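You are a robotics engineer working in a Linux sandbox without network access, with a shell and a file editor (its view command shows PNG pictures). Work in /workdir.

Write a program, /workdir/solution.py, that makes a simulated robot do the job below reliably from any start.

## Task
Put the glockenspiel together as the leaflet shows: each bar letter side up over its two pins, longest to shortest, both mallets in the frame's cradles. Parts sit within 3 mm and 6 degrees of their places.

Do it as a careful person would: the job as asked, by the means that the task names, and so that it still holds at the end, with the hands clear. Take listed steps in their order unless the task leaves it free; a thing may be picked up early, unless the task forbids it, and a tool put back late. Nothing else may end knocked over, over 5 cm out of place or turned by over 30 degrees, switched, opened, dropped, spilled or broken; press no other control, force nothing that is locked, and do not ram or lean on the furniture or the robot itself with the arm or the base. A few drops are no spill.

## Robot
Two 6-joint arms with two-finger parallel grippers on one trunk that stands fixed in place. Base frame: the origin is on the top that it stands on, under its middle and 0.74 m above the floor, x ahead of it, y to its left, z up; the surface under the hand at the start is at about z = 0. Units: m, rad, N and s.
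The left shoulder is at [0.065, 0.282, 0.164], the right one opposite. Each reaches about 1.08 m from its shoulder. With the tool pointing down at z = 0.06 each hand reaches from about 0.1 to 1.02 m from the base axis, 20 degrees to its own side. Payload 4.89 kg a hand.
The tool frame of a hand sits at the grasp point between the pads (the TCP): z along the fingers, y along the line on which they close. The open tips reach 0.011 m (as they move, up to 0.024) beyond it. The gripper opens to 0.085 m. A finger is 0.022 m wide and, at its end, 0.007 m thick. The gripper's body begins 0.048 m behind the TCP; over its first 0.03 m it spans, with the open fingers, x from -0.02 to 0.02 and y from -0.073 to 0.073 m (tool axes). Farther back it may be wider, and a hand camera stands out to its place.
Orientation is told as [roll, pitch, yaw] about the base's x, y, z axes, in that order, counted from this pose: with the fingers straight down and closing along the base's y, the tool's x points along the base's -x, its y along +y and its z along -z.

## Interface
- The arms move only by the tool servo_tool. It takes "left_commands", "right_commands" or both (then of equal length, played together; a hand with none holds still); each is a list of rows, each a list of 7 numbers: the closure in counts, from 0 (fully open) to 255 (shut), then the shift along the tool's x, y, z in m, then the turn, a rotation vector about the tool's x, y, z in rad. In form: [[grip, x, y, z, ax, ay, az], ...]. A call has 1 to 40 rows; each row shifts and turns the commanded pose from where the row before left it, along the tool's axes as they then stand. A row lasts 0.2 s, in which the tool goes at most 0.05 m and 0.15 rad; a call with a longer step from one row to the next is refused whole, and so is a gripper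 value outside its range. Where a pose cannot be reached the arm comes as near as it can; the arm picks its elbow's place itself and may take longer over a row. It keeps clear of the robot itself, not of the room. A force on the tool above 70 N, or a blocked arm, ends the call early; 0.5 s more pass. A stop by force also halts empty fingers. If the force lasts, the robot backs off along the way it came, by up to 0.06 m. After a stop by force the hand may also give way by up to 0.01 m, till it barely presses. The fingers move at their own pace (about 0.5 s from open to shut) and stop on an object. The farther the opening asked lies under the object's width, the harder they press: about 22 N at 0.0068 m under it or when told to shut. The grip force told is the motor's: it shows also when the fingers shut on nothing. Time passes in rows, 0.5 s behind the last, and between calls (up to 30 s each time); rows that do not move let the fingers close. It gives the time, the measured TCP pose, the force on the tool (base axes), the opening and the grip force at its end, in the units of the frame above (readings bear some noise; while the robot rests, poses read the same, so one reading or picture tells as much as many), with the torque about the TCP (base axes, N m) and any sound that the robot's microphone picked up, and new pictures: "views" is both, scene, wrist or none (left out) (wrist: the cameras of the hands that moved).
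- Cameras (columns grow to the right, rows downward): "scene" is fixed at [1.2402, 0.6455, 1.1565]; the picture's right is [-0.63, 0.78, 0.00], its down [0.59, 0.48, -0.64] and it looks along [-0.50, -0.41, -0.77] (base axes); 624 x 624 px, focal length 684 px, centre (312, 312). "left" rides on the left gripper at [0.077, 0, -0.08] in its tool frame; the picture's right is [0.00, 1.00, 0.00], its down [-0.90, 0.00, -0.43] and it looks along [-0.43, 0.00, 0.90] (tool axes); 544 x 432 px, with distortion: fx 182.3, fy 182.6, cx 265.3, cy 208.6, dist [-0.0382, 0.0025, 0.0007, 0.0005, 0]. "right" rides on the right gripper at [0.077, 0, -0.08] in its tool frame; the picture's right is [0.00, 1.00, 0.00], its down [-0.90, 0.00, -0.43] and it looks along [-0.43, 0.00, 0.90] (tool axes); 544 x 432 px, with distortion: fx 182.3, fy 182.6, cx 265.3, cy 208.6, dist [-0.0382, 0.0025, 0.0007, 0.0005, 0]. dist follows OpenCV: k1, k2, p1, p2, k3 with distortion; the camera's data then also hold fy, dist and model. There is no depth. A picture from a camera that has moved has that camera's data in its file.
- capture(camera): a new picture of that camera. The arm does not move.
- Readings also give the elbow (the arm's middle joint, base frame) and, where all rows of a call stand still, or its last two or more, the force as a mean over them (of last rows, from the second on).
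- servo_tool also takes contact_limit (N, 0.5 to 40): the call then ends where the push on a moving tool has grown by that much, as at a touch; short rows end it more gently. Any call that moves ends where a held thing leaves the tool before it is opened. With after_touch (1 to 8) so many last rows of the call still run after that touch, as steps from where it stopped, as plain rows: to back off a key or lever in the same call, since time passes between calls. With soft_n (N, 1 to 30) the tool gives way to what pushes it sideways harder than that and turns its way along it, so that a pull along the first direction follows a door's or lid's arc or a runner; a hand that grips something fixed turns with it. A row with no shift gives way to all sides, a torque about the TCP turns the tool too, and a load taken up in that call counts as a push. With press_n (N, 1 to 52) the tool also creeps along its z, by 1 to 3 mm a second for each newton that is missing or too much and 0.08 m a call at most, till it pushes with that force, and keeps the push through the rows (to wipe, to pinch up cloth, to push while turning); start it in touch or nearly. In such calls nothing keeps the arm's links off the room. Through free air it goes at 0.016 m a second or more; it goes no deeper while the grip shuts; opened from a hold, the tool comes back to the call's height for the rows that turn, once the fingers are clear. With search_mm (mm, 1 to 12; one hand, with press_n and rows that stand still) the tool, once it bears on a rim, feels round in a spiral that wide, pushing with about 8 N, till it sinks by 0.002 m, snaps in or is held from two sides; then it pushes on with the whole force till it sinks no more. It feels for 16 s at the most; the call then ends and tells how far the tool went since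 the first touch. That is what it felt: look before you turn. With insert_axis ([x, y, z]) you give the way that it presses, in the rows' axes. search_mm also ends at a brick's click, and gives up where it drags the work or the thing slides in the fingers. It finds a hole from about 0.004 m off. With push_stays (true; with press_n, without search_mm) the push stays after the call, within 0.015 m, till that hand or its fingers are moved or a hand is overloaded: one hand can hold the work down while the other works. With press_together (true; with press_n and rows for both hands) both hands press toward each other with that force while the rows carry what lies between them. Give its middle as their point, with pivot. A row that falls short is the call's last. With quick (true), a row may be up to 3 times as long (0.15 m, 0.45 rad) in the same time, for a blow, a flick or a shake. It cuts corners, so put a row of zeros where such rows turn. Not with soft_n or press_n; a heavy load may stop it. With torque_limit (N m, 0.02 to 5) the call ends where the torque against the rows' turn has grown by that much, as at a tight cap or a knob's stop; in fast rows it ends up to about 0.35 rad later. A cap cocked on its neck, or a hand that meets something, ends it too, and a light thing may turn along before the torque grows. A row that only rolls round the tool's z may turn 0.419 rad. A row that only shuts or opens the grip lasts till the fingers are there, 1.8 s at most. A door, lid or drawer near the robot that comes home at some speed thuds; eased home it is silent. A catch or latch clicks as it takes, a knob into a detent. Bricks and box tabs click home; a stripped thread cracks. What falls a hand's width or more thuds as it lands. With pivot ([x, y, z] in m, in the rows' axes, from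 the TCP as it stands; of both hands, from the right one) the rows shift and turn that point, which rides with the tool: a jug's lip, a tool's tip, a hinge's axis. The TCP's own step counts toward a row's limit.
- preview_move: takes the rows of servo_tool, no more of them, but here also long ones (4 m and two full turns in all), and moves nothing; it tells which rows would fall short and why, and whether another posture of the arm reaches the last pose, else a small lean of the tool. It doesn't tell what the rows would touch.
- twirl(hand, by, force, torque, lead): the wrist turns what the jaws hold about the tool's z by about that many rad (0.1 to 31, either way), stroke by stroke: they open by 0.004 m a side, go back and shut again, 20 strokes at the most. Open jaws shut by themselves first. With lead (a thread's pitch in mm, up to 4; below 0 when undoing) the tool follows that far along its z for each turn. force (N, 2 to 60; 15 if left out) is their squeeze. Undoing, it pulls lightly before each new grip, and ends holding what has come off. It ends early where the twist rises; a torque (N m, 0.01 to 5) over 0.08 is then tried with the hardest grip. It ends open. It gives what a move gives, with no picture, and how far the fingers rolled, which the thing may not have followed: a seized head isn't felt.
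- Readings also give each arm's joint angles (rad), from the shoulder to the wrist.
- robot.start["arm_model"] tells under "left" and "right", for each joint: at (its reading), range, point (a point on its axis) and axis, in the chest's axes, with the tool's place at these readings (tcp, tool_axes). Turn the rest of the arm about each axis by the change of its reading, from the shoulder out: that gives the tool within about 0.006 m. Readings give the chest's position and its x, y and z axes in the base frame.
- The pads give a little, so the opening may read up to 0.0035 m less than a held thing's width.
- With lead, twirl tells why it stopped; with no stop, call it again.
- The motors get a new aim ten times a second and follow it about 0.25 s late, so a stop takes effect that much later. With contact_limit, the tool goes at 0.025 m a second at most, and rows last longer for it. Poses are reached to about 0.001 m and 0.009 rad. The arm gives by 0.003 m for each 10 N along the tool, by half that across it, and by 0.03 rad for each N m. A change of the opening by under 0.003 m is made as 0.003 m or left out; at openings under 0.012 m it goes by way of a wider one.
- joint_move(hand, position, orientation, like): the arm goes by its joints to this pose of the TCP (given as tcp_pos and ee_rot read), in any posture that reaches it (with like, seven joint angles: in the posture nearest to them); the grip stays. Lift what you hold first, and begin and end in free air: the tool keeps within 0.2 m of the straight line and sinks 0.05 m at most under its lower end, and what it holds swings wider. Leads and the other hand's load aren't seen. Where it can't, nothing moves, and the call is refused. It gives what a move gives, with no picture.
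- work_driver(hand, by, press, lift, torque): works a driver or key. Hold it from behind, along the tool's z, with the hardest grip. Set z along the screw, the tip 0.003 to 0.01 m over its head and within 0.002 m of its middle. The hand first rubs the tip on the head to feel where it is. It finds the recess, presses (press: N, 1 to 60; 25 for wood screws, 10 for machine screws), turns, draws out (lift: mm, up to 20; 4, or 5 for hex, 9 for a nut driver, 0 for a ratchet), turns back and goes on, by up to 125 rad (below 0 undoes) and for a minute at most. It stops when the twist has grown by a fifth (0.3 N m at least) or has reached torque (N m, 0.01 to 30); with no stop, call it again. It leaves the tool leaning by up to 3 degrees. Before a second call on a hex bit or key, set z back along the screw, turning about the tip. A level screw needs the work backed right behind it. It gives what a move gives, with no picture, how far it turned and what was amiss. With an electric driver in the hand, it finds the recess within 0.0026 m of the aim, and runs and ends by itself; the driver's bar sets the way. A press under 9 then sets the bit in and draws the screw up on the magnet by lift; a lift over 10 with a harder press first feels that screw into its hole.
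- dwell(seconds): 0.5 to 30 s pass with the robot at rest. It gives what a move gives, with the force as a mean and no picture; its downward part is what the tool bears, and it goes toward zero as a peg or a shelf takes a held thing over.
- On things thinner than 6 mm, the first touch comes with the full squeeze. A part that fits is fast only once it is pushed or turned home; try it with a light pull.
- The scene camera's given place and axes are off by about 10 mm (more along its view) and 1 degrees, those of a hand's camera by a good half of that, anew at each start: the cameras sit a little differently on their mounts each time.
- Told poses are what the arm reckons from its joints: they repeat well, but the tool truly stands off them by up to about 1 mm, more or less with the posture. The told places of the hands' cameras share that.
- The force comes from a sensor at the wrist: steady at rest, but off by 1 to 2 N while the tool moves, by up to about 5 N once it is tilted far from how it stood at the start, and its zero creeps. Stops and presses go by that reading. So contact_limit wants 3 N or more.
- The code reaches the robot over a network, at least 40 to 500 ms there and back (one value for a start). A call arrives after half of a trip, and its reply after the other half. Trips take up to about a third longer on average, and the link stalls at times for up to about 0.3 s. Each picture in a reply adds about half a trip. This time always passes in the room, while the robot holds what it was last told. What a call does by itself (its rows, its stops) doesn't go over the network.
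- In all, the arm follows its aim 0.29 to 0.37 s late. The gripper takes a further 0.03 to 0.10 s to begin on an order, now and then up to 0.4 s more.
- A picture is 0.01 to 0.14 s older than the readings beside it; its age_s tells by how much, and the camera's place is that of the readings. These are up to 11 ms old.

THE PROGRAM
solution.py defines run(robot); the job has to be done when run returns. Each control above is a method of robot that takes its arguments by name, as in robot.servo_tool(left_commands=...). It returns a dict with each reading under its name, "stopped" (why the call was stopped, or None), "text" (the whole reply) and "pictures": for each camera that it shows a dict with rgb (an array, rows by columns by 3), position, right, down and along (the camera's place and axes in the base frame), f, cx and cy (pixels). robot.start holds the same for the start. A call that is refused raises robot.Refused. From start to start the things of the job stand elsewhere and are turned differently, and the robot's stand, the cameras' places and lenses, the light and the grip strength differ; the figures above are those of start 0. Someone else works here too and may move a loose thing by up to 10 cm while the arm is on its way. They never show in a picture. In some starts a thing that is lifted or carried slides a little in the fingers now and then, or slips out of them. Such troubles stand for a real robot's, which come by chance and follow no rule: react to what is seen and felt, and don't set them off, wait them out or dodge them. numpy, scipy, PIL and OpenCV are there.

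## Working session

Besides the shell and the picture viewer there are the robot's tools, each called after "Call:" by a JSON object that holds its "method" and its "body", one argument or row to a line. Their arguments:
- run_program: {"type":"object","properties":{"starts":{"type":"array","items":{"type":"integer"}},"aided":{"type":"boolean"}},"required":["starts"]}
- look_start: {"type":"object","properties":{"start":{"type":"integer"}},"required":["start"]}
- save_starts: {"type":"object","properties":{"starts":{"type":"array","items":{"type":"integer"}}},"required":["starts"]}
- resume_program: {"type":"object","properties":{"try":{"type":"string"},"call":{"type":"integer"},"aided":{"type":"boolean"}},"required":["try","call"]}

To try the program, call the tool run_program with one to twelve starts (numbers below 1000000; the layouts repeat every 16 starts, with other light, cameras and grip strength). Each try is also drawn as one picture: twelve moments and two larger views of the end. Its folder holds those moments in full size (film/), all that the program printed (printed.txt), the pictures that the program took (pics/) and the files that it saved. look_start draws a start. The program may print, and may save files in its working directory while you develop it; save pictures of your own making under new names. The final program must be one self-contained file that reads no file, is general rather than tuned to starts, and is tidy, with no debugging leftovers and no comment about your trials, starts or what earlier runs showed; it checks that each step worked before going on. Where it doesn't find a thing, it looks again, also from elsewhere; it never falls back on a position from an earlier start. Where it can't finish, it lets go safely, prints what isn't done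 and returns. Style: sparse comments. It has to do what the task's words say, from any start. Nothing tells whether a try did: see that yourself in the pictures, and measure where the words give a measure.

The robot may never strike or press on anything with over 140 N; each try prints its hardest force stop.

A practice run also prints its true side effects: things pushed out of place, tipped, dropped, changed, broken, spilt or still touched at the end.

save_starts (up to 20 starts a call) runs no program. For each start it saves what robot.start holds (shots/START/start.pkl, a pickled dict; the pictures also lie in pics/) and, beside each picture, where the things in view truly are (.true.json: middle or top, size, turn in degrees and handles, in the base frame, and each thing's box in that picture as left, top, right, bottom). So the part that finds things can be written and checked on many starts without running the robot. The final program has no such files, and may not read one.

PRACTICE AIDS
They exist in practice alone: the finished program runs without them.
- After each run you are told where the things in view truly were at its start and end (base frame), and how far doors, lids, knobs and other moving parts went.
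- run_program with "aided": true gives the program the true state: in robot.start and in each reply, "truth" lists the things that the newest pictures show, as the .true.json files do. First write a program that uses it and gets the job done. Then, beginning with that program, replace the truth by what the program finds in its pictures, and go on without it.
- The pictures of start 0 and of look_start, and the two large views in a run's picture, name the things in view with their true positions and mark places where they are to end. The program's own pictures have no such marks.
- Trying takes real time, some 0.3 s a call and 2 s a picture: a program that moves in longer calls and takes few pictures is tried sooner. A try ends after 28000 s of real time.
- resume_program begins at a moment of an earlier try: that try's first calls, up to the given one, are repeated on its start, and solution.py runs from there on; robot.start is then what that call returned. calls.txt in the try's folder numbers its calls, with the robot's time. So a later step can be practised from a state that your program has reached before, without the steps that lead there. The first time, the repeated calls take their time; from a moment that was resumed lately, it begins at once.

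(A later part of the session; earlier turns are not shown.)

```bash
cd /workdir && sed -n 1,480p solution.py
```

```text
"""Assembles the glockenspiel: 13 bars over their pins, then both mallets into the cradles."""
from collections import namedtuple
from itertools import combinations, product

import cv2
import numpy as np
from scipy.optimize import least_squares
from scipy.spatial.transform import Rotation

# Sizes in m. The frame's x runs from the bars to the cradles, its y from long bars to short ones.
BAR_LENGTHS = 0.1733 * 2 ** (-np.array([0, 2, 4, 5, 7, 9, 11, 12, 14, 16, 17, 19, 21]) / 24)
BAR_WIDTH, BAR_HEIGHT, BAR_PITCH = 0.022, 0.006, 0.030
HOLE_AT, HOLE_RADIUS = 0.276, 0.0032
FELT_TOP, PIN_TOP, PIN_RADIUS = 0.0445, 0.061, 0.002
BOARD_BAR_Z = 0.023
CRADLE_X, CRADLE_Y, CRADLE_FLOOR, CRADLE_TOP = (0.0909, 0.1219), 0.060, 0.029, 0.040
MALLET_HALF, HEAD_AT, HEAD_RADIUS, SHAFT_RADIUS = 0.115, 0.104, 0.0108, 0.0032

# Hue in degrees where each paint begins, is full, stays full and ends; in the order of the notes.
PAINTS = {
    'red': (-30, -15, 9, 17), 'orange': (9, 17, 24, 38), 'yellow': (32, 40, 58, 75),
    'green': (65, 85, 142, 162), 'teal': (142, 162, 192, 208), 'blue': (198, 212, 240, 258),
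    'purple': (240, 258, 305, 335),
}
LETTERS = ('.###. ####. ##### ##### .###. ..#.. ####.',
           '#...# #...# #.... #.... #.... .#.#. #...#',
           '#.... #...# ####. ####. #.### .#.#. ####.',
           '#...# #...# #.... #.... #...# ##### #...#',
           '.###. ####. ##### #.... .###. #...# ####.')

Box = namedtuple('Box', 'pose half')
Marks = namedtuple('Marks', 'points tangents normals inner group')
Edges = namedtuple('Edges', 'view points pixels normals group found')
Fit = namedtuple('Fit', 'pose support')
SPOKES = np.array([(np.cos(a), np.sin(a), 0) for a in np.arange(16) * np.pi / 8])


# ---------------------------------------------------------------- geometry

def pose_of(position=(0, 0, 0), axes=np.eye(3)):
    pose = np.eye(4)
    pose[:3, :3], pose[:3, 3] = axes, position
    return pose


def motion(x=0.0, y=0.0, z=0.0, rx=0.0, ry=0.0, rz=0.0):
    return pose_of((x, y, z), Rotation.from_rotvec([rx, ry, rz]).as_matrix())


def motion_between(a, b):
    step = inverse(a) @ b
    return np.r_[step[:3, 3], Rotation.from_matrix(step[:3, :3]).as_rotvec()]


def inverse(pose):
    return pose_of(-pose[:3, :3].T @ pose[:3, 3], pose[:3, :3].T)


def carry(pose, points):
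    return np.asarray(points, float) @ pose[:3, :3].T + pose[:3, 3]


def apart(a, b):
    return np.linalg.norm(a[:3, 3] - b[:3, 3])


def heading(pose):
    return np.arctan2(pose[1, 0], pose[0, 0])


def levelled(pose):
    return motion(*pose[:3, 3], rz=heading(pose))


def raised(pose, height):
    return motion(z=max(height - pose[2, 3], 0)) @ pose


def turned(pose, rotation):
    """The pose turned on the spot by a rotation vector in base axes."""
    return pose_of(pose[:3, 3], Rotation.from_rotvec(rotation).as_matrix() @ pose[:3, :3])


def unit(vectors):
    return vectors / np.maximum(np.linalg.norm(vectors, axis=-1, keepdims=True), 1e-12)


def span(x, y, z):
    limits = np.array([x, y, z], float)
    return Box(pose_of(limits.mean(1)), np.abs(limits[:, 1] - limits[:, 0]) / 2)


def placed(pose, boxes):
    return [Box(pose @ box.pose, box.half) for box in boxes]


def overlap(a, b):
    if apart(a.pose, b.pose) > np.linalg.norm(a.half) + np.linalg.norm(b.half):
        return False
    first, second = a.pose[:3, :3].T, b.pose[:3, :3].T
    axes = np.vstack([first, second, np.cross(first[:, None], second).reshape(-1, 3)])
    reach = np.abs(axes @ first.T) @ a.half + np.abs(axes @ second.T) @ b.half
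    return (np.abs(axes @ (a.pose - b.pose)[:3, 3]) <= reach + 1e-9).all()


def collide(boxes, others):
    return any(overlap(a, b) for a, b in product(boxes, others))


def blocked(boxes, eye, points, through=False):
    """Which sight lines from the eye meet a box before their point (or anywhere, with through)."""
    hit = np.zeros(points.shape[:-1], bool)
    for box in boxes:
        origin = carry(inverse(box.pose), eye)
        ray = (points - eye) @ box.pose[:3, :3] + 1e-12
        a, b = (-box.half - origin) / ray, (box.half - origin) / ray
        enter, leave = np.minimum(a, b).max(-1), np.maximum(a, b).min(-1)
        hit |= (enter < leave) & (leave > 0) & (through | (enter < 0.995))
    return hit


def marks_of(points, tangents, normals, depth, group):
    """Outline points; the thing's own colour is taken depth behind each."""
    points = np.array(points, float).reshape(-1, 3)
    tangents, normals = (np.broadcast_to(v, points.shape).astype(float) for v in (tangents, normals))
    return Marks(points, tangents, normals, points - depth * normals, np.full(len(points), group))


def silhouette(box, eye, spacing, group):
    origin, axes = carry(inverse(box.pose), eye), box.pose[:3, :3]
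    parts = []
    for k in np.flatnonzero(box.half > 0.004):
        i, j, room = (k + 1) % 3, (k + 2) % 3, box.half[k] - 0.002
        for si, sj in product((1, -1), repeat=2):
            if (origin[i] * si > box.half[i]) != (origin[j] * sj > box.half[j]):
                edge = np.zeros((int(2 * room / spacing) + 2, 3))
                edge[:, i], edge[:, j] = si * box.half[i], sj * box.half[j]
                edge[:, k] = np.linspace(-room, room, len(edge))
                normals = unit(np.cross(np.eye(3)[k], edge - origin))
                normals *= np.sign((normals * edge).sum(1))[:, None]
                parts.append(marks_of(carry(box.pose, edge), axes[:, k], normals @ axes.T, 0.002, group))
    return parts


def joined(parts):
    return Marks(*(np.concatenate(column) for column in zip(*parts)))


def chosen(marks, keep):
    return Marks(*(column[keep] for column in marks))


def tip_reach(opening):
    """How far the fingertips lie beyond the TCP; the fingers swing on an arc."""
    return np.sqrt(0.0567 ** 2 - (opening / 2 - 0.0055) ** 2) - 0.0320


def lowest_tip(tool, opening):
    return carry(tool, list(product((-0.011, 0.011), (-opening / 2, opening / 2), [tip_reach(opening)])))[:, 2].min()


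def gripper_boxes(opening):
    tip, inside = tip_reach(opening), opening / 2
    boxes = [span((-0.038, 0.038), (-0.04, 0.04), (-0.15, -0.075)),
             span((-0.02, 0.02), (-0.073, 0.073), (-0.078, -0.048))]
    for side in (-1, 1):
        boxes += [span((-0.011, 0.011), (side * inside, side * (inside + 0.008)), (tip - 0.018, tip)),
                  span((-0.012, 0.012), (side * inside, side * (inside + 0.014)), (tip - 0.04, tip - 0.018)),
                  span((-0.02, 0.02), (side * inside, side * (inside + 0.035)), (-0.048, tip - 0.04))]
    return boxes


# ---------------------------------------------------------------- pictures

class View:
    """One picture of a hand camera, with the tool's pose and the fingers that hide parts of it."""

    def __init__(self, picture, tool, mount, opening):
        self.rgb = cv2.GaussianBlur(picture['rgb'].astype(np.float32), (0, 0), 0.5)
        self.hsv = cv2.cvtColor(cv2.GaussianBlur(self.rgb, (0, 0), 0.8) / 255, cv2.COLOR_RGB2HSV)
        self.focal = np.array([picture['f'], picture.get('fy', picture['f'])])
        self.centre = np.array([picture['cx'], picture['cy']])
        self.lens = np.array(picture.get('dist', np.zeros(5)), float)
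        self.tool, self.paints = tool, {}
        self.hand = placed(tool, gripper_boxes(opening))
        self.remount(mount)

    def remount(self, mount):
        self.camera = self.tool @ mount
        self.eye = self.camera[:3, 3]
        self.spots = None

    def project(self, points):
        q = (points - self.eye) @ self.camera[:3, :3]
        depth = np.maximum(q[..., 2], 0.3 * np.hypot(q[..., 0], q[..., 1]) + 1e-6)
        x, y = q[..., 0] / depth, q[..., 1] / depth
        k1, k2, p1, p2, k3 = self.lens
        r2 = x * x + y * y
        gain = 1 + r2 * (k1 + r2 * (k2 + r2 * k3))
        return np.stack([x * gain + 2 * p1 * x * y + p2 * (r2 + 2 * x * x),
                         y * gain + p1 * (r2 + 2 * y * y) + 2 * p2 * x * y], -1) * self.focal + self.centre

    def shows(self, points, hiding=()):
        pixels = self.project(points)
        inside = ((pixels > 3) & (pixels < np.array(self.rgb.shape[1::-1]) - 4)).all(-1)
        return inside & ~blocked(self.hand + list(hiding), self.eye, points)

    def at(self, image, points):
        return sample(image, self.project(points))

    def flat(self, image, centre, radius, cell=0.002):
        """The image laid onto the level plane through centre: its grid of points and their values, 0 out of sight."""
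        grid = lattice(centre, radius, cell, [0])[:, :, 0]
        shown = self.shows(grid[::4, ::4]).astype(np.uint8)
        return grid, self.at(image, grid) * cv2.resize(shown, grid.shape[:2], interpolation=cv2.INTER_NEAREST)

    def paint(self, name):
        """How much each pixel looks like that paint, from 0 to 1."""
        limits = np.array(PAINTS[name], float)
        hue = (self.hsv[..., 0] - limits.mean() + 180) % 360 - 180 + limits.mean()
        return (np.interp(hue, limits, [0, 1, 1, 0]) * np.interp(self.hsv[..., 1], [0.08, 0.3], [0, 1])
                * np.interp(self.hsv[..., 2], [0.08, 0.18], [0, 1])).astype(np.float32)

    def rich_paint(self, name):
        """The same, but stricter with the warm paints, which wood resembles."""
        if name not in self.paints:
            limits = (0.3, 0.7) if PAINTS[name][0] < 60 else (0.1, 0.4)
            self.paints[name] = self.paint(name) * np.interp(self.hsv[..., 1], limits, [0, 1]).astype(np.float32)
        return self.paints[name]

    def darkness(self):
        value = self.hsv[..., 2]
        relative = value / (cv2.GaussianBlur(value, (0, 0), 10) + 0.01)
        return np.interp(relative, [0.5, 0.95], [1, 0]).astype(np.float32)

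    def dark_spots(self):
        """Where rays to hole-sized dark spots meet the bars' usual height, and how dark each is."""
        if self.spots is None:
            radius = min(1.5 * self.eye[2], 0.45)
            grid, value = self.flat(np.log(self.rgb.max(-1) + 10), np.r_[self.eye[:2], 0.026], radius, 0.001)
            smooth = cv2.GaussianBlur(value, (0, 0), 1.2)
            ring = np.min([np.roll(smooth, step, (0, 1)) for step in
                           ((7, 0), (-7, 0), (0, 7), (0, -7), (5, 5), (5, -5), (-5, 5), (-5, -5))], 0)
            depth = (ring - cv2.GaussianBlur(value, (0, 0), 1.8)) * (value > 0)
            peaks = (depth >= cv2.dilate(depth, np.ones((9, 9), np.uint8))) & (depth > 0.06)
            best = np.argsort(-depth[peaks])[:150]
            self.spots = grid[peaks][best], depth[peaks][best]
        return self.spots


def lattice(centre, radius, cell, heights):
    steps = np.arange(-radius, radius + cell / 2, cell)
    return np.stack(np.meshgrid(steps, steps, heights, indexing='ij'), -1) + centre


def sample(image, pixels):
    flat = pixels.reshape(-1, 2).astype(np.float32)
    rows = np.resize(flat, (len(flat) // 1024 + 1, 1024, 2))
    values = cv2.remap(image, rows, None, cv2.INTER_LINEAR, borderMode=cv2.BORDER_REPLICATE)
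    return values.reshape(-1, *image.shape[2:])[:len(flat)].reshape(pixels.shape[:-1] + image.shape[2:])


def match_stencil(grid, plane, stencil, size, turns, count):
    """The best level poses of a stencil(x, y) of weights on a square of values, their middles size off its rim."""
    cell, middle = grid[1, 0, 0] - grid[0, 0, 0], grid.mean((0, 1))
    steps = np.arange(-round(size / cell), round(size / cell) + 1) * cell
    x, y = np.meshgrid(steps, steps, indexing='ij')
    best, best_turn = np.full(plane.shape, -np.inf, np.float32), np.zeros(plane.shape)
    for turn in turns:
        weights = stencil(x * np.cos(turn) + y * np.sin(turn), y * np.cos(turn) - x * np.sin(turn))
        up, down = np.maximum(weights, 0), np.maximum(-weights, 0)
        kernel = (up / up.sum() - down / down.sum()).astype(np.float32)
        score = cv2.filter2D(plane, -1, kernel, borderType=cv2.BORDER_CONSTANT)
        best_turn[score > best] = turn
        best = np.maximum(best, score)
    best[np.linalg.norm(grid - middle, axis=-1) > middle[0] - grid[0, 0, 0] - size] = 0
    found = []
    while len(found) < count and best.max() > 0.1:
        peak = np.unravel_index(best.argmax(), best.shape)
        found.append(motion(*grid[peak], rz=best_turn[peak]))
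        best[np.linalg.norm(grid - grid[peak], axis=-1) < 0.02] = 0
    return found


# ---------------------------------------------------------------- fitting outlines to edges

def find_edges(view, thing, pose, reach, hiding=()):
    """For each visible mark of the thing, the picture's edge across it within reach pixels."""
    marks = thing.marks(carry(inverse(pose), view.eye))
    points, normals = carry(pose, marks.points), marks.normals @ pose[:3, :3].T
    keep = view.shows(points, hiding) & view.shows(points + 0.002 * normals, hiding)
    marks, points, normals = chosen(marks, keep), points[keep], normals[keep]
    pixels = view.project(points)
    along = view.project(points + 1e-4 * marks.tangents @ pose[:3, :3].T) - pixels
    across = unit(along[:, ::-1] * [-1, 1])
    across *= np.sign((across * (view.project(points + 1e-4 * normals) - pixels)).sum(1))[:, None]
    offsets = np.arange(-reach - 1, reach + 1.01, 0.25)
    strips = sample(view.rgb, pixels[:, None] + across[:, None] * offsets[:, None])
    level = thing.unlike(strips, view.at(view.rgb, carry(pose, marks.inner))[:, None])
    slope = level[:, 4:] - level[:, :-4]
    before, middle, after = slope[:, :-2], slope[:, 1:-1], slope[:, 2:]
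    offsets = offsets[3:-3]
    merit = (middle * (middle >= before) * (middle >= after) * (middle > thing.faintest)
             * np.exp(-0.5 * (offsets / reach) ** 2) / (1 + 8 * level[:, 1:-5]))
    pick = np.arange(len(points)), merit.argmax(1)
    bend = np.minimum(before[pick] - 2 * middle[pick] + after[pick], -1e-9)
    offset = offsets[pick[1]] + np.clip(0.125 * (before[pick] - after[pick]) / bend, -0.2, 0.2)
    return Edges(view, marks.points, pixels + across * offset[:, None], across, marks.group, merit[pick] > 0)


def misfit(edges, pose):
    gap = edges.view.project(carry(pose, edges.points)) - edges.pixels
    return (gap * edges.normals).sum(1) * edges.found


def fit_outline(views, thing, guess, slack, reaches=(4, 3, 2, 1.5, 1.5), hiding=()):
    """Moves the guess onto the pictures' edges; slack is its uncertainty along and about its own axes."""
    def errors(step):
        return np.concatenate([misfit(e, guess @ motion(*step)) for e in edges])

    slack, change = np.array(slack, float), np.zeros(6)
    for reach in reaches:
        edges = [find_edges(view, thing, guess @ motion(*change), reach, hiding) for view in views]
        for _ in range(3):
            error = errors(change)
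            slopes = np.column_stack([(errors(change + 1e-6 * axis) - error) / 1e-6 for axis in np.eye(6)])
            weighted = slopes.T / (1 + (error / (0.3 * reach)) ** 2)
            change -= np.linalg.solve(weighted @ slopes + np.diag(slack ** -2.0),
                                      weighted @ error + change / slack ** 2)
    pose = guess @ motion(*change)
    return Fit(pose, [support_of(e, pose, thing.groups) for e in edges])


def support_of(edges, pose, groups):
    """For each group of marks, how many lie on an edge and how many are in sight."""
    good = (np.abs(misfit(edges, pose)) < 0.8) & edges.found
    return {name: (int(good[edges.group == name].sum()), int((edges.group == name).sum())) for name in groups}


def share(support, *groups):
    good, seen = np.sum([support[name] for name in groups], 0)
    return good / max(seen, 1)


def tint(colours):
    """The typical hue and saturation of the half that has the least glare."""
    vivid = colours[np.argsort(colours.min(1) / (colours.max(1) + 1))[:len(colours) // 2]]
    return cv2.cvtColor(np.median(vivid, 0)[None, None] / 255, cv2.COLOR_RGB2HSV)[0, 0, :2]


def unlike_colour(strips, inner):
    """Distance from the thing's own colour, in which mere shading counts less."""
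    shade = ((strips - inner) * unit(inner)).sum(-1)
    distance = np.sqrt(np.maximum(((strips - inner) ** 2).sum(-1) - 0.5 * shade ** 2, 0))
    return distance / (np.linalg.norm(inner, axis=-1) + 20)


# ---------------------------------------------------------------- the things

class Frame:
    groups = ('felt', 'pin', 'cradle')
    faintest = 0.025

    def __init__(self):
        self.pose = None
        self.pins = np.array([[side * HOLE_AT * length, BAR_PITCH * (k - 6), 0]
                              for k, length in enumerate(BAR_LENGTHS) for side in (-1, 1)])
        self.felts = [Box(motion(side * 0.0359, 0, FELT_TOP - 0.001, rz=side * 0.059), np.array([0.005, 0.2003, 0.001]))
                      for side in (-1, 1)]
        self.cradles = []
        for x, y in product(CRADLE_X, (-CRADLE_Y, CRADLE_Y)):
            self.cradles += placed(motion(x, y), [
                span((-0.009, 0.009), (-0.005, 0.005), (0.0095, CRADLE_FLOOR)),
                span((-0.009, -0.0045), (-0.005, 0.005), (CRADLE_FLOOR, CRADLE_TOP)),
                span((0.0045, 0.009), (-0.005, 0.005), (CRADLE_FLOOR, CRADLE_TOP))])
        self.wood = [Box(felt.pose @ motion(z=-FELT_TOP / 2), np.array([0.006, 0.2, FELT_TOP / 2 - 0.001]))
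                     for felt in self.felts]
        self.wood += [span((-0.059, 0.133), (-0.212, -0.2), (0, 0.04)), span((-0.036, 0.133), (0.2, 0.212), (0, 0.04)),
                      span((0.08, 0.133), (-0.2, 0.2), (0, 0.0095))]
        self.boxes = self.felts + self.cradles + self.wood + [
            Box(motion(x, y, PIN_TOP - 0.01), np.array([PIN_RADIUS, PIN_RADIUS, 0.01])) for x, y, _ in self.pins]

    @staticmethod
    def stencil(x, y):
        off = np.abs(np.abs(x) - 0.0359 + 0.059 * y)
        felts = (np.abs(y) < 0.2) * ((off < 0.005) - 1.0 * (off > 0.008) * (off < 0.016))
        return felts - 4.0 * (np.abs(np.abs(y) - 0.208) < 0.005) * (off < 0.005)

    def marks(self, eye):
        marks = joined([part for box in self.felts for part in silhouette(box, eye, 0.004, 'felt')]
                       + [part for box in self.cradles for part in silhouette(box, eye, 0.003, 'cradle')])
        unseen = blocked(self.wood, eye, marks.points)
        for gap in (0.0003, 0.002):
            unseen |= blocked(self.felts + self.cradles, eye, marks.points + gap * marks.normals, through=True)
        parts = [chosen(marks, ~unseen)]
        pins = self.pins[np.linalg.norm((self.pins - eye)[:, :2], axis=1) > 0.03]
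        sideways = unit(np.cross([0, 0, 1], pins - eye))
        for height, normals in product((0.049, 0.0525, 0.0545, 0.0565), (sideways, -sideways)):
            parts.append(marks_of(pins + [0, 0, height] + PIN_RADIUS * normals, (0, 0, 1), normals, PIN_RADIUS, 'pin'))
        return joined(parts)

    @staticmethod
    def unlike(strips, inner):
        light = strips.mean(-1) / 255
        return light - light.min(1, keepdims=True)


class Part:
    """Seat is its place in the frame, pose where it was measured, lead where to look, source where it first lay."""
    faintest = 0.015
    unlike = staticmethod(unlike_colour)
    pose = lead = source = None
    tries = setbacks = 0

    def guises(self):
        return [self]

    def core(self, pose):
        """Its boxes at that pose, less a margin for what it only touches."""
        return [Box(pose @ box.pose, box.half - 0.0025) for box in self.boxes]


class Bar(Part):
    """Its x runs along it toward the top of its letter, its z out of the lettered face."""
    groups = ('side', 'end', 'hole', 'other hole')
    depths = (0.013, 0.009, 0.005, 0.0035)
    entered, tip_floor = 0.0148, FELT_TOP + BAR_HEIGHT + 0.0005
    convincing, leeway = 0.85, (0.003, 0.003, 0.005)
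    held_slack = (0.005, 0.002, 0.002, 0.005, 0.1, 0.02)

    def __init__(self, slot):
        self.paint = list(PAINTS)[slot % 7]
        self.name = f"{'long' if slot < 7 else 'short'} {self.paint} bar"
        self.half = np.array([BAR_LENGTHS[slot], BAR_WIDTH, BAR_HEIGHT]) / 2
        self.far_shifts = np.array([0.6, -0.6, 0.8, -0.8, 1, -1]) * (self.half[0] - 0.009)
        self.hole = HOLE_AT * BAR_LENGTHS[slot]
        self.holes = self.bearings = np.array([(side * self.hole, 0, self.half[2]) for side in (-1, 1)])
        self.boxes = [Box(np.eye(4), self.half)]
        self.seat = motion(0, BAR_PITCH * (slot - 6), FELT_TOP + self.half[2], rz=np.pi)
        self.ink = np.pad([[cell == '#' for cell in row.split()[slot % 7]] for row in LETTERS], 1).astype(float)
        self.ink *= -1 if self.paint in ('orange', 'yellow') else 1

    def guises(self):
        return [self, TumbledBar(self)]

    @staticmethod
    def handle(pose):
        """The middle of the face that lies uppermost, and the bar's width across it."""
        quarter = max(range(4), key=lambda k: (pose @ motion(rx=k * np.pi / 2))[2, 2])
        width, height = (BAR_HEIGHT, BAR_WIDTH) if quarter % 2 else (BAR_WIDTH, BAR_HEIGHT)
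        return pose @ motion(rx=quarter * np.pi / 2) @ motion(z=height / 2), width

    def marks(self, eye):
        length, width, top = self.half * (1, 1, np.sign(eye[2]))
        along = np.arange(0.010, length - 0.002, 0.004)
        parts = []
        for side, name in ((1, 'hole'), (-1, 'other hole')):
            parts += [
                marks_of([(x, side * width, top) for x in (*along, *-along)], (1, 0, 0), (0, side, 0), 0.0035, 'side'),
                marks_of([(side * length, y, top) for y in np.linspace(-0.008, 0.008, 7)], (0, 1, 0), (side, 0, 0),
                         0.0035, 'end'),
                marks_of([side * self.hole, 0, top] + HOLE_RADIUS * SPOKES, np.cross(SPOKES, (0, 0, 1)), -SPOKES,
                         0.0035, name)]
        return joined(parts)

    def colours(self, view, pose):
        """Colours at spots spread over the face that the view shows."""
        top = self.half[2] * np.sign(carry(inverse(pose), view.eye)[2])
        spots = carry(pose, list(product(np.linspace(-0.9, 0.9, 14) * self.half[0], (-0.007, 0.007), [top])))
        return view.at(view.rgb, spots[view.shows(spots)])

    def painted(self, colours):
        if len(colours) < 8:
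            return False
        hue, saturation = tint(colours)
        first, full, last_full, last = PAINTS[self.paint]
        return saturation > 0.12 and (hue - (first + full) / 2) % 360 < (last + last_full - first - full) / 2

    def credit(self, view, pose, support):
        """How well a fit bears this bar out, from 0 to 1."""
```

```bash
cd /workdir && sed -n 480,900p solution.py
```

```text
        """How well a fit bears this bar out, from 0 to 1."""
        if support['side'][1] < 16 or not self.painted(self.colours(view, pose)):
            return 0.0
        holes = sorted(min(support[name][0] / 12, 1) for name in ('hole', 'other hole'))
        return (share(support, 'side') + min(support['end'][0] / 12, 1) + 1.3 * holes[0] + 0.7 * holes[1]) / 4

    def guesses(self, view, pitch=0.0):
        """Poses that pairs of dark spots with this paint between them suggest, the likeliest first."""
        spots, depth = view.dark_spots()
        rays = (spots - view.eye) / (view.eye[2] - spots[:, 2:])
        i, j = np.triu_indices(len(spots), 1)
        rise, run = 2 * self.hole * np.sin(pitch), 2 * self.hole * np.cos(pitch)
        spread, skew = (rays[i] - rays[j])[:, :2], rise * rays[j, :2]
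        square, mixed = (spread ** 2).sum(1), (spread * skew).sum(1)
        drop = (mixed + np.sqrt(np.abs(mixed ** 2 - square * ((skew ** 2).sum(1) - run ** 2)))) / square
        first, second = view.eye + rays[i] * drop[:, None], view.eye + rays[j] * (drop + rise)[:, None]
        found = []
        for n in np.flatnonzero(np.abs((first + second)[:, 2] / 2 - 0.03) < 0.05):
            pose = motion(*(first[n] + second[n]) / 2, rz=np.arctan2(*(first[n] - second[n])[1::-1]))
            pose = pose @ motion(ry=-pitch) @ motion(z=-self.half[2])
            colours = self.colours(view, pose)
            if self.painted(colours):
                mottle = np.linalg.norm(colours - np.median(colours, 0), axis=1).mean() / (colours.mean() + 10)
                found.append((min(depth[i[n]], depth[j[n]], 0.5) / (mottle + 0.1), pose))
        return [pose for _, pose in sorted(found, key=lambda entry: -entry[0])]

    def stencil(self, x, y):
        x, y = np.abs(x) - self.half[0], np.abs(y)
        return (x < 0) * (1.0 * (y < 0.005) - (y > 0.014) * (y < 0.02)) - 3.0 * (x > 0.003) * (x < 0.012) * (y < 0.008)

    def streaks(self, views, hiding):
        """Rough poses from bar-long streaks of space that have its paint in all views that show them."""
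        cell, heights = 0.003, np.arange(0.002, 0.08, 0.003)
        grid = lattice(np.r_[views[0].tool[:2, 3], 0], self.half[0] + 0.18, cell, heights)
        paints = np.array([view.at(view.rich_paint(self.paint), grid) for view in views])
        likely = (paints > 0.1).sum(0) > 1
        shown = np.array([view.shows(grid[likely], hiding) for view in views])
        hull = np.zeros(likely.shape, np.float32)
        hull[likely] = np.where(shown, paints[:, likely], 1).min(0) * (shown.sum(0) > 1)
        along, found = np.linspace(-0.8, 0.8, 20) * self.half[0], []
        for pose in match_stencil(grid[:, :, 0] * (1, 1, 0), hull.max(2), self.stencil, self.half[0] + 0.015,
                                  np.radians(np.arange(0, 180, 2)), 4):
            i, j, _ = np.round((carry(pose, np.outer(along, (1, 0, 0))) - grid[0, 0, 0]) / cell).astype(int).T
            weights = hull[i, j] ** 3 + 1e-9
            slope, z = np.polyfit(along, weights @ heights / weights.sum(1), 1, w=weights.max(1) ** 0.5)
            found += [pose @ motion(z=z - sink, ry=-np.arctan(slope)) for sink in (0, 0.006)]
        return found

    def starts(self, views, hiding):
        """Guesses for a bar that may lie any way."""
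        pitches = np.arange(-3, 4) * 0.16
        paired = [guess for view, pitch in product(views, pitches) for guess in self.guesses(view, pitch)[:2]]
        return [guess @ motion(rx=roll) for guess in paired + self.streaks(views, hiding) for roll in (0, -0.5, 0.5)]

    def lettering(self, view, pose):
        """How well the view shows the letter where this pose has it, from -1 to 1."""
        steps = np.arange(3, -4, -1)
        cells = carry(pose, list(product(steps * 0.0028 - 0.0003, steps * 0.0025, [self.half[2]])))
        shown = view.shows(cells)
        if shown.sum() < 30 or unit(carry(inverse(pose), view.eye))[2] < 0.25:
            return 0.0
        light, ink = np.log(view.at(view.rgb, cells[shown]).mean(1) + 10), self.ink.ravel()[shown]
        return np.mean((light - light.mean()) * (ink - ink.mean())) / np.hypot(light.std(), 0.03) / ink.std()

    def oriented(self, views, pose):
        """Of the four poses with the same outline, the one that agrees with the letter or the blank face seen."""
        twins = [pose @ motion(rx=roll) @ motion(rz=turn) for roll, turn in product((0, np.pi), repeat=2)]
        scores = [max(self.lettering(view, twin) for view in views) for twin in twins]
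        if max(scores) > 0.45:
            return twins[np.argmax(scores)]
        return min(twins, key=lambda twin: max(unit(carry(inverse(twin), view.eye))[2] for view in views))

    def choose(self, views, rated, seat):
        return self.oriented(views, rated[0][1])


class TumbledBar(Part):
    """A bar told by its silhouette and its paint, for when it lies so steeply that its holes hardly show."""
    groups = ('side',)

    def __init__(self, bar):
        self.bar = bar

    def marks(self, eye):
        return joined(silhouette(self.bar.boxes[0], eye, 0.004, 'side'))

    def credit(self, view, pose, support):
        spine = carry(pose, np.outer(np.linspace(-0.95, 0.95, 30), (self.bar.half[0], 0, 0)))
        spine = spine[view.shows(spine)]
        if len(spine) < 24 or abs(pose[2, 2]) > 0.95:
            return 0.0
        return share(support, 'side') * min(np.median(view.at(view.rich_paint(self.bar.paint), spine)) / 0.6, 1)

    def starts(self, views, hiding):
        return [pose @ motion(x, rx=roll) for pose in self.bar.streaks(views, hiding)
                for x, roll in product((0, -0.009, 0.009), (0.8, 1.57, 2.4))]


class Mallet(Part):
    """Its x runs along the shaft toward the head."""
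    groups, paint = ('head', 'shaft'), 'red'
    depths, far_shifts = (0.017, 0.011, 0.0055), (0.036, -0.036, -0.05)
    convincing, entered, tip_floor = 0.75, 0.006, 0.012
    held_slack = (0.005, 0.002, 0.002, 0.005, 0.1, 0.0002)
    bearings, leeway = np.array([[HEAD_AT, 0, 0]]), (0.0022, 0.0035, 0.0042)
    boxes = [span((-MALLET_HALF, HEAD_AT), *[(-SHAFT_RADIUS, SHAFT_RADIUS)] * 2),
             Box(motion(HEAD_AT), np.full(3, HEAD_RADIUS))]

    def __init__(self, cradle):
        self.name = f"{('inner', 'outer')[cradle]} mallet"
        self.seat = motion(CRADLE_X[cradle], 0, CRADLE_FLOOR + SHAFT_RADIUS, rz=(cradle - 0.5) * np.pi)

    @staticmethod
    def handle(pose):
        """The top of the shaft where the mallet balances, and its width."""
        return pose @ motion(0.025, 0, SHAFT_RADIUS), 2 * SHAFT_RADIUS

    @staticmethod
    def stencil(x, y):
        off = np.hypot(x, y)
        return (off < 0.009) - 1.5 * (off > 0.016) * (off < 0.022)

    @staticmethod
    def marks(eye):
        sight = np.array([HEAD_AT, 0, 0]) - eye
        lean, sight = min(HEAD_RADIUS / np.linalg.norm(sight), 0.9), unit(sight)
        sideways = unit(np.cross(sight, (1, 0, 0)))
        spokes = SPOKES @ np.array([sideways, np.cross(sight, sideways), sight])
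        spokes = spokes[(spokes[:, 0] > 0) | (np.abs(spokes @ sideways) > 0.5)]
        normals = spokes * np.sqrt(1 - lean ** 2) - sight * lean
        parts = [marks_of([HEAD_AT, 0, 0] + HEAD_RADIUS * normals, np.cross(spokes, sight), normals, 0.003, 'head')]
        axis = np.arange(-0.11, 0.082, 0.005)[:, None] * [1, 0, 0]
        return joined(parts + [marks_of(axis + SHAFT_RADIUS * normal, (1, 0, 0), normal, 0.002, 'shaft')
                               for normal in (sideways, -sideways)])

    def credit(self, view, pose, support):
        inner = carry(pose, [HEAD_AT, 0, 0] + 0.006 * SPOKES)
        if support['shaft'][1] < 16 or support['head'][1] < 8 or view.at(view.paint(self.paint), inner).mean() < 0.7:
            return 0.0
        return 0.72 * share(support, 'head') + 0.28 * min(share(support, 'shaft') / 0.8, 1)

    def heads(self, view):
        seen = view.flat(view.paint(self.paint), np.r_[view.eye[:2], 0.03], min(1.5 * view.eye[2], 0.45) + 0.024)
        discs = match_stencil(*seen, self.stencil, 0.024, [0], 6)
        return [disc[:3, 3] for disc in discs]

    @staticmethod
    def from_head(views, head, pitches):
        """The pose with this head in which the views best show a pale stick running out of it."""
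        angles = list(product(np.radians(np.arange(0, 360, 0.75)), pitches))
        axes = Rotation.from_euler('ZY', angles).as_matrix()
        lines = np.array([[(x - HEAD_AT, y, 0) for x in np.arange(-0.11, 0.085, 0.005)] for y in (-0.006, 0, 0.006)])
        points = head + np.einsum('nij,abj->anbi', axes, lines)
        score = 0
        for view in views:
            left, middle, right = view.at(view.rgb, points)
            contrast = np.minimum(np.minimum(unlike_colour(left, middle), unlike_colour(right, middle)), 0.12)
            warm = (middle[..., 0] > 1.1 * middle[..., 2]) & (middle[..., 1] > 0.55 * middle[..., 0])
            mottle = np.minimum(unlike_colour(middle, np.median(middle, 1, keepdims=True)), 0.4)
            score = score + ((contrast * warm - 1.5 * mottle + 0.1) * view.shows(points[1])).mean(1)
        return pose_of(head, axes[np.argmax(score - 9 * (points[1, :, 0, 2] < -0.005))]) @ motion(-HEAD_AT)

    def guesses(self, view):
        return [self.from_head([view], head, [0]) for head in self.heads(view)]

    def starts(self, views, hiding):
        """Guesses from red discs on which two views agree."""
        rays = [(view.eye, unit(head - view.eye)) for view in views for head in self.heads(view)]
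        heads = []
        for (eye, ray), (other_eye, other_ray) in combinations(rays, 2):
            near, far = np.linalg.lstsq(np.column_stack([ray, -other_ray]), other_eye - eye, rcond=None)[0]
            head, other = eye + near * ray, other_eye + far * other_ray
            if np.linalg.norm(head - other) < 0.003 and 0 < head[2] < 0.09:
                if all(np.linalg.norm(head - known) > 0.006 for known in heads):
                    heads.append((head + other) / 2)
        return [self.from_head(views, head, np.arange(-0.3, 0.31, 0.03)) for head in heads]

    @staticmethod
    def choose(views, rated, seat):
        """Pale on pale wood, the shaft is easily mistaken: rather a level mallet, and one that points the right way."""
        _, pose = max(rated, key=lambda entry: entry[0] + 0.1 * (abs(entry[1][2, 0]) < 0.03)
                      + 0.3 * (entry[1][:3, 0] @ seat[:3, 0] > 0))
        return levelled(pose) @ motion(ry=-np.arcsin(pose[2, 0]))


# ---------------------------------------------------------------- the hands

DOWN = pose_of(axes=np.diag([-1.0, 1.0, -1.0]))
FULL_OPENING = 0.0852
WRIST_INSET = 0.134


def pointing_down(x, y, z, yaw=0.0):
    return motion(x, y, z, rz=yaw) @ DOWN


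def yaw_of(tool):
    return heading(tool @ DOWN)


def told_camera(picture):
    axes = Rotation.from_matrix(np.column_stack([picture['right'], picture['down'], picture['along']]))
    return pose_of(picture['position'], axes.as_matrix())


class Hand:
    def __init__(self, robot, side):
        self.robot, self.side, self.sign = robot, side, 1 if side == 'left' else -1
        self.base = np.array(robot.start['arm_model'][side]['point'][0][:2])
        self.read(robot.start)
        self.aim, self.grip = self.tool, 0
        self.told_mount = self.mount = inverse(self.tool) @ told_camera(robot.start['pictures'][side])

    def read(self, reply):
        axes = Rotation.from_euler('xyz', reply[f'{self.side}_ee_rot']).as_matrix()
        self.tool = pose_of(reply[f'{self.side}_tcp_pos'], axes) @ DOWN
        self.opening = reply[f'{self.side}_gripper_width']

    def play(self, steps, **options):
        rows = [[self.grip, *map(float, step)] for step in steps]
        reply = self.robot.servo_tool(**{f'{self.side}_commands': rows}, views='none', **options)
        self.read(reply)
        return reply['stopped'] is None

    def move(self, *poses, pace=0.04, **options):
        """Goes straight from pose to pose and tells whether it got there."""
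        steps = []
        for start, end in zip((self.aim, *poses), poses):
            way = motion_between(start, end)
            count = int(np.ceil(max(np.linalg.norm(way[:3]) / pace, np.linalg.norm(way[3:]) / 0.14) - 1e-3))
            stations = [start @ motion(*way * k / max(count, 1)) for k in range(count + 1)]
            steps += map(motion_between, stations, stations[1:])
        steps.append(np.zeros(6))
        free = all(self.play(steps[k:k + 40], **options) for k in range(0, len(steps), 40))
        off = motion_between(poses[-1], self.tool)
        arrived = free and np.linalg.norm(off[:3]) < 0.003 and np.linalg.norm(off[3:]) < 0.03
        self.aim = poses[-1] @ motion(*0.3 * off) if arrived else self.tool
        return arrived

    def rise(self, height, pace=0.01):
        return self.move(motion(z=height) @ self.aim, pace=pace)

    def swing(self, pose):
        """How far outward the shoulder turns when the tool points straight down at that place."""
        ahead, out = (pose[:2, 3] - self.base) * (1, self.sign)
        return np.arctan2(out, ahead) + np.arcsin(min(WRIST_INSET / np.hypot(ahead, out), 1))

    def set_opening(self, width):
        """Takes effect with the next move."""
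        self.grip = int(np.clip(round((FULL_OPENING - width) / FULL_OPENING * 255), 0, 255))

    def open_to(self, width):
        self.set_opening(width)
        self.play(np.zeros((3, 6)))

    def holds(self):
        return self.grip == 255 and self.opening > 0.003

    def look(self):
        picture = self.robot.capture(camera=self.side)['pictures'][self.side]
        axes = (told_camera(picture) @ inverse(self.told_mount))[:3, :3]
        return View(picture, pose_of(self.tool[:3, 3], axes), self.mount, self.opening)


def solve_mount(mount, sightings):
    """The camera's true place on the hand, from bars on their board that were fitted in several views."""
    bars = list(dict.fromkeys(bar for _, bar, _ in sightings))
    views = list(dict.fromkeys(view for view, _, _ in sightings))
    seen = [view.project(carry(pose, bar.holes)) for view, bar, pose in sightings]
    first = {bar: motion(*pose[:2, 3], BOARD_BAR_Z, rz=heading(pose)) for _, bar, pose in reversed(sightings)}

    def errors(x):
        for view in views:
            view.remount(mount @ motion(*x[:6]))
        poses = {bar: first[bar] @ motion(*step[:3], rz=step[3]) for bar, step in zip(bars, x[6:].reshape(-1, 4))}
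        gaps = [view.project(carry(poses[bar], bar.holes)) - pixels for (view, bar, _), pixels in zip(sightings, seen)]
        return np.r_[np.ravel(gaps), x[:6] / 0.1, x[8::4] / 0.002]

    rough = least_squares(errors, np.zeros(6 + 4 * len(bars)), loss='soft_l1', f_scale=0.5, x_scale=0.001)
    fine = least_squares(errors, rough.x, loss='cauchy', f_scale=0.3, x_scale=0.001)
    error = np.median(np.abs(errors(fine.x)[:4 * len(sightings)]))
    return mount @ motion(*fine.x[:6]), error


# ---------------------------------------------------------------- the job

CLEAR_Z, CRUISE_Z, YAW_LIMIT, MOST_TRIES = 0.09, 0.11, 2.3, 12
TABLE = span((-1, 1), (-1, 1), (-0.1, 0))
# Places to search from, as x, y outward, z and yaw of the tool.
LOOKOUTS = [(0.46, 0.30, 0.25, 0), (0.50, 0.05, 0.25, 0), (0.48, 0.35, 0.2, 1.57), (0.55, 0.15, 0.2, -1.57),
            (0.38, 0.35, 0.3, 0)]
SECOND_YAWS = (-2.2, -0.75, 0.75, 2.2)

# How far a fit may stray from its guess, along and about the thing's own axes.
FAR_SLACK = (0.01, 0.01, 0.01, 0.02, 0.03, 0.1)
NEAR_SLACK = (0.005, 0.005, 0.002, 0.02, 0.03, 0.05)
SEATED_SLACK = (0.003, 0.003, 0.001, 0.01, 0.01, 0.03)
LOOSE_SLACK = (0.01, 0.01, 0.01, 0.2, 0.1, 0.1)
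FRAME_SLACK = (0.01, 0.01, 0.002, 0.005, 0.005, 0.05)
ARM_SLACK = (0.001, 0.001, 0.001, 0.005, 0.005, 0.005)
KNOWN_FRAME_SLACK = (0.003, 0.003, 0.0004, 0.001, 0.002, 0.01)
WIDE_REACHES = (6, 4, 3, 2, 1.5, 1.5)

GRASP_SHIFTS = (0, 0.012, -0.012, 0.024, -0.024)
DRAGS = list(product((0, 0.05, -0.05, 0.09, -0.09), (0.018, -0.018, 0.009, -0.009, 0)))
Grasp = namedtuple('Grasp', 'tool way_out depth width opening clear')


class Unfinished(Exception):
    pass


class Slipped(Exception):
    pass


def turned_like(pose, other):
    """The pose, end for end if that brings it nearer to the other's heading."""
    return pose if pose[:3, 0] @ other[:3, 0] >= 0 else pose @ motion(rz=np.pi)


def squared(held):
    """A part's pose in the hand once the pads have centred it and turned it to lie along them."""
    across = held[:3, np.abs(held[1, :3]).argmax()]
    return motion(y=-held[1, 3]) @ turned(held, np.cross(across, (0, np.sign(across[1]), 0)))


def best(rated):
    return max(rated, key=lambda entry: entry[0])[1]


def rated_fits(views, part, guesses, slack, reaches=(4, 3, 2, 1.5)):
    """Fits of the guesses as (credit, pose), the best first; the credit is that of the two best views."""
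    rated = []
    for guess in guesses:
        fit = fit_outline(views, part, guess, slack, reaches)
        singles = [fit_outline([view], part, fit.pose, ARM_SLACK, (1.5,)) for view in views] if views[1:] else [fit]
        credits = [part.credit(view, pose, support) for view, (pose, [support]) in zip(views, singles)]
        rated.append((np.mean(sorted(credits)[-2:]), fit.pose))
    return sorted(rated, key=lambda entry: -entry[0])


def candidates(view, part):
    """Where one picture seems to show the part lying about level, as (credit, pose)."""
    rated = rated_fits([view], part, part.guesses(view)[:5], FAR_SLACK, (3, 2, 1.5))
    return [(credit, pose) for credit, pose in rated if credit > 0.6 and -0.012 < pose[2, 3] < 0.085]


def bars_on_boards(view, bars):
    rated = [(credit, pose, bar) for bar in bars for credit, pose in candidates(view, bar)
             if abs(pose[2, 3] - BOARD_BAR_Z) < 0.016 and np.linalg.norm((pose[:3, 3] - view.eye)[:2]) < 0.3]
    found = {}
    for credit, pose, bar in sorted(rated, key=lambda entry: -entry[0]):
        if credit > 0.8 and bar not in found and all(apart(pose, other) > 0.025 for other in found.values()):
            found[bar] = turned_like(pose, motion(rz=-np.pi / 2))
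    return found


def board_under(poses):
    """The plate and the two rails that carry a row of bars."""
    middle = motion(*np.mean([pose[:2, 3] for pose in poses], 0), rz=np.median([heading(pose) for pose in poses]))
    row = [motion_between(middle, pose)[1] for pose in poses]
    length = min(row) - 0.025, max(row) + 0.025
    rails = [span((side * 0.029, side * 0.039), length, (0, 0.02)) for side in (-1, 1)]
    return placed(middle, rails + [span((-0.092, 0.092), length, (0, 0.008))])


def tool_at(top, width, along, depth, lean, tilt=(0, 0, 0)):
    """The tool's pose with the fingertips depth under a part's top; it leans along the part and tilts in base axes."""
    tips = top @ motion(along, 0, 0.011 * abs(np.sin(lean)) - depth, ry=lean)
    return turned(tips, tilt) @ motion(z=tip_reach(width), rx=np.pi)


class Job:
    def __init__(self, robot):
        self.hands = self.right, self.left = Hand(robot, 'right'), Hand(robot, 'left')
        self.frame = Frame()
        self.bars = [Bar(slot) for slot in range(len(BAR_LENGTHS))]
        self.mallets = [Mallet(0), Mallet(1)]
        self.parts = self.bars + self.mallets
        self.home, self.boards = [], []

    # ---- getting about

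    def middle(self):
        return (0.42, 0.03) if self.frame.pose is None else self.frame.pose[:2, 3]

    def hand_for(self, pose):
        for hand in self.hands:
            if apart(hand.tool, pose) < 0.15:
                return hand
        return self.left if pose[1, 3] > self.middle()[1] + 0.03 else self.right

    def route(self, start, goal):
        """Up, forward of the leaflet, across and down. Coming from the side, the hand turns before the frame."""
        turn = yaw_of(goal) - yaw_of(start)
        if apart(start, goal) < 0.045 and abs(turn) < 0.3:
            return [goal]
        front, middle = self.middle()
        ends = [raised(pose, CRUISE_Z) for pose in (start, goal)]
        first, last = (motion(max(front - pose[0, 3], 0)) @ pose for pose in ends)
        way, outside = (last - first)[:3, 3], abs(first[1, 3] - middle) - 0.25
        if 0 < outside < abs(way[1]):
            way = way * outside / abs(way[1])
        halfway = motion(*way / 2) @ turned(first, (0, 0, turn / 2))
        return [ends[0], first, halfway, pose_of(first[:3, 3] + way, last[:3, :3]), last, ends[1], goal]

    def park(self, hand):
        """High up rather than far out, where the shoulder would swing into the leaflet."""
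        goal = pointing_down(0.48, 0.32 * hand.sign, 0.5)
        if apart(hand.aim, goal) > 0.02:
            hand.move(*self.route(hand.aim, goal))

    def other(self, hand):
        return self.right if hand is self.left else self.left

    def travel(self, hand, goal):
        self.park(self.other(hand))
        return hand.move(*self.route(hand.aim, goal))

    def look_from(self, hand, goal):
```

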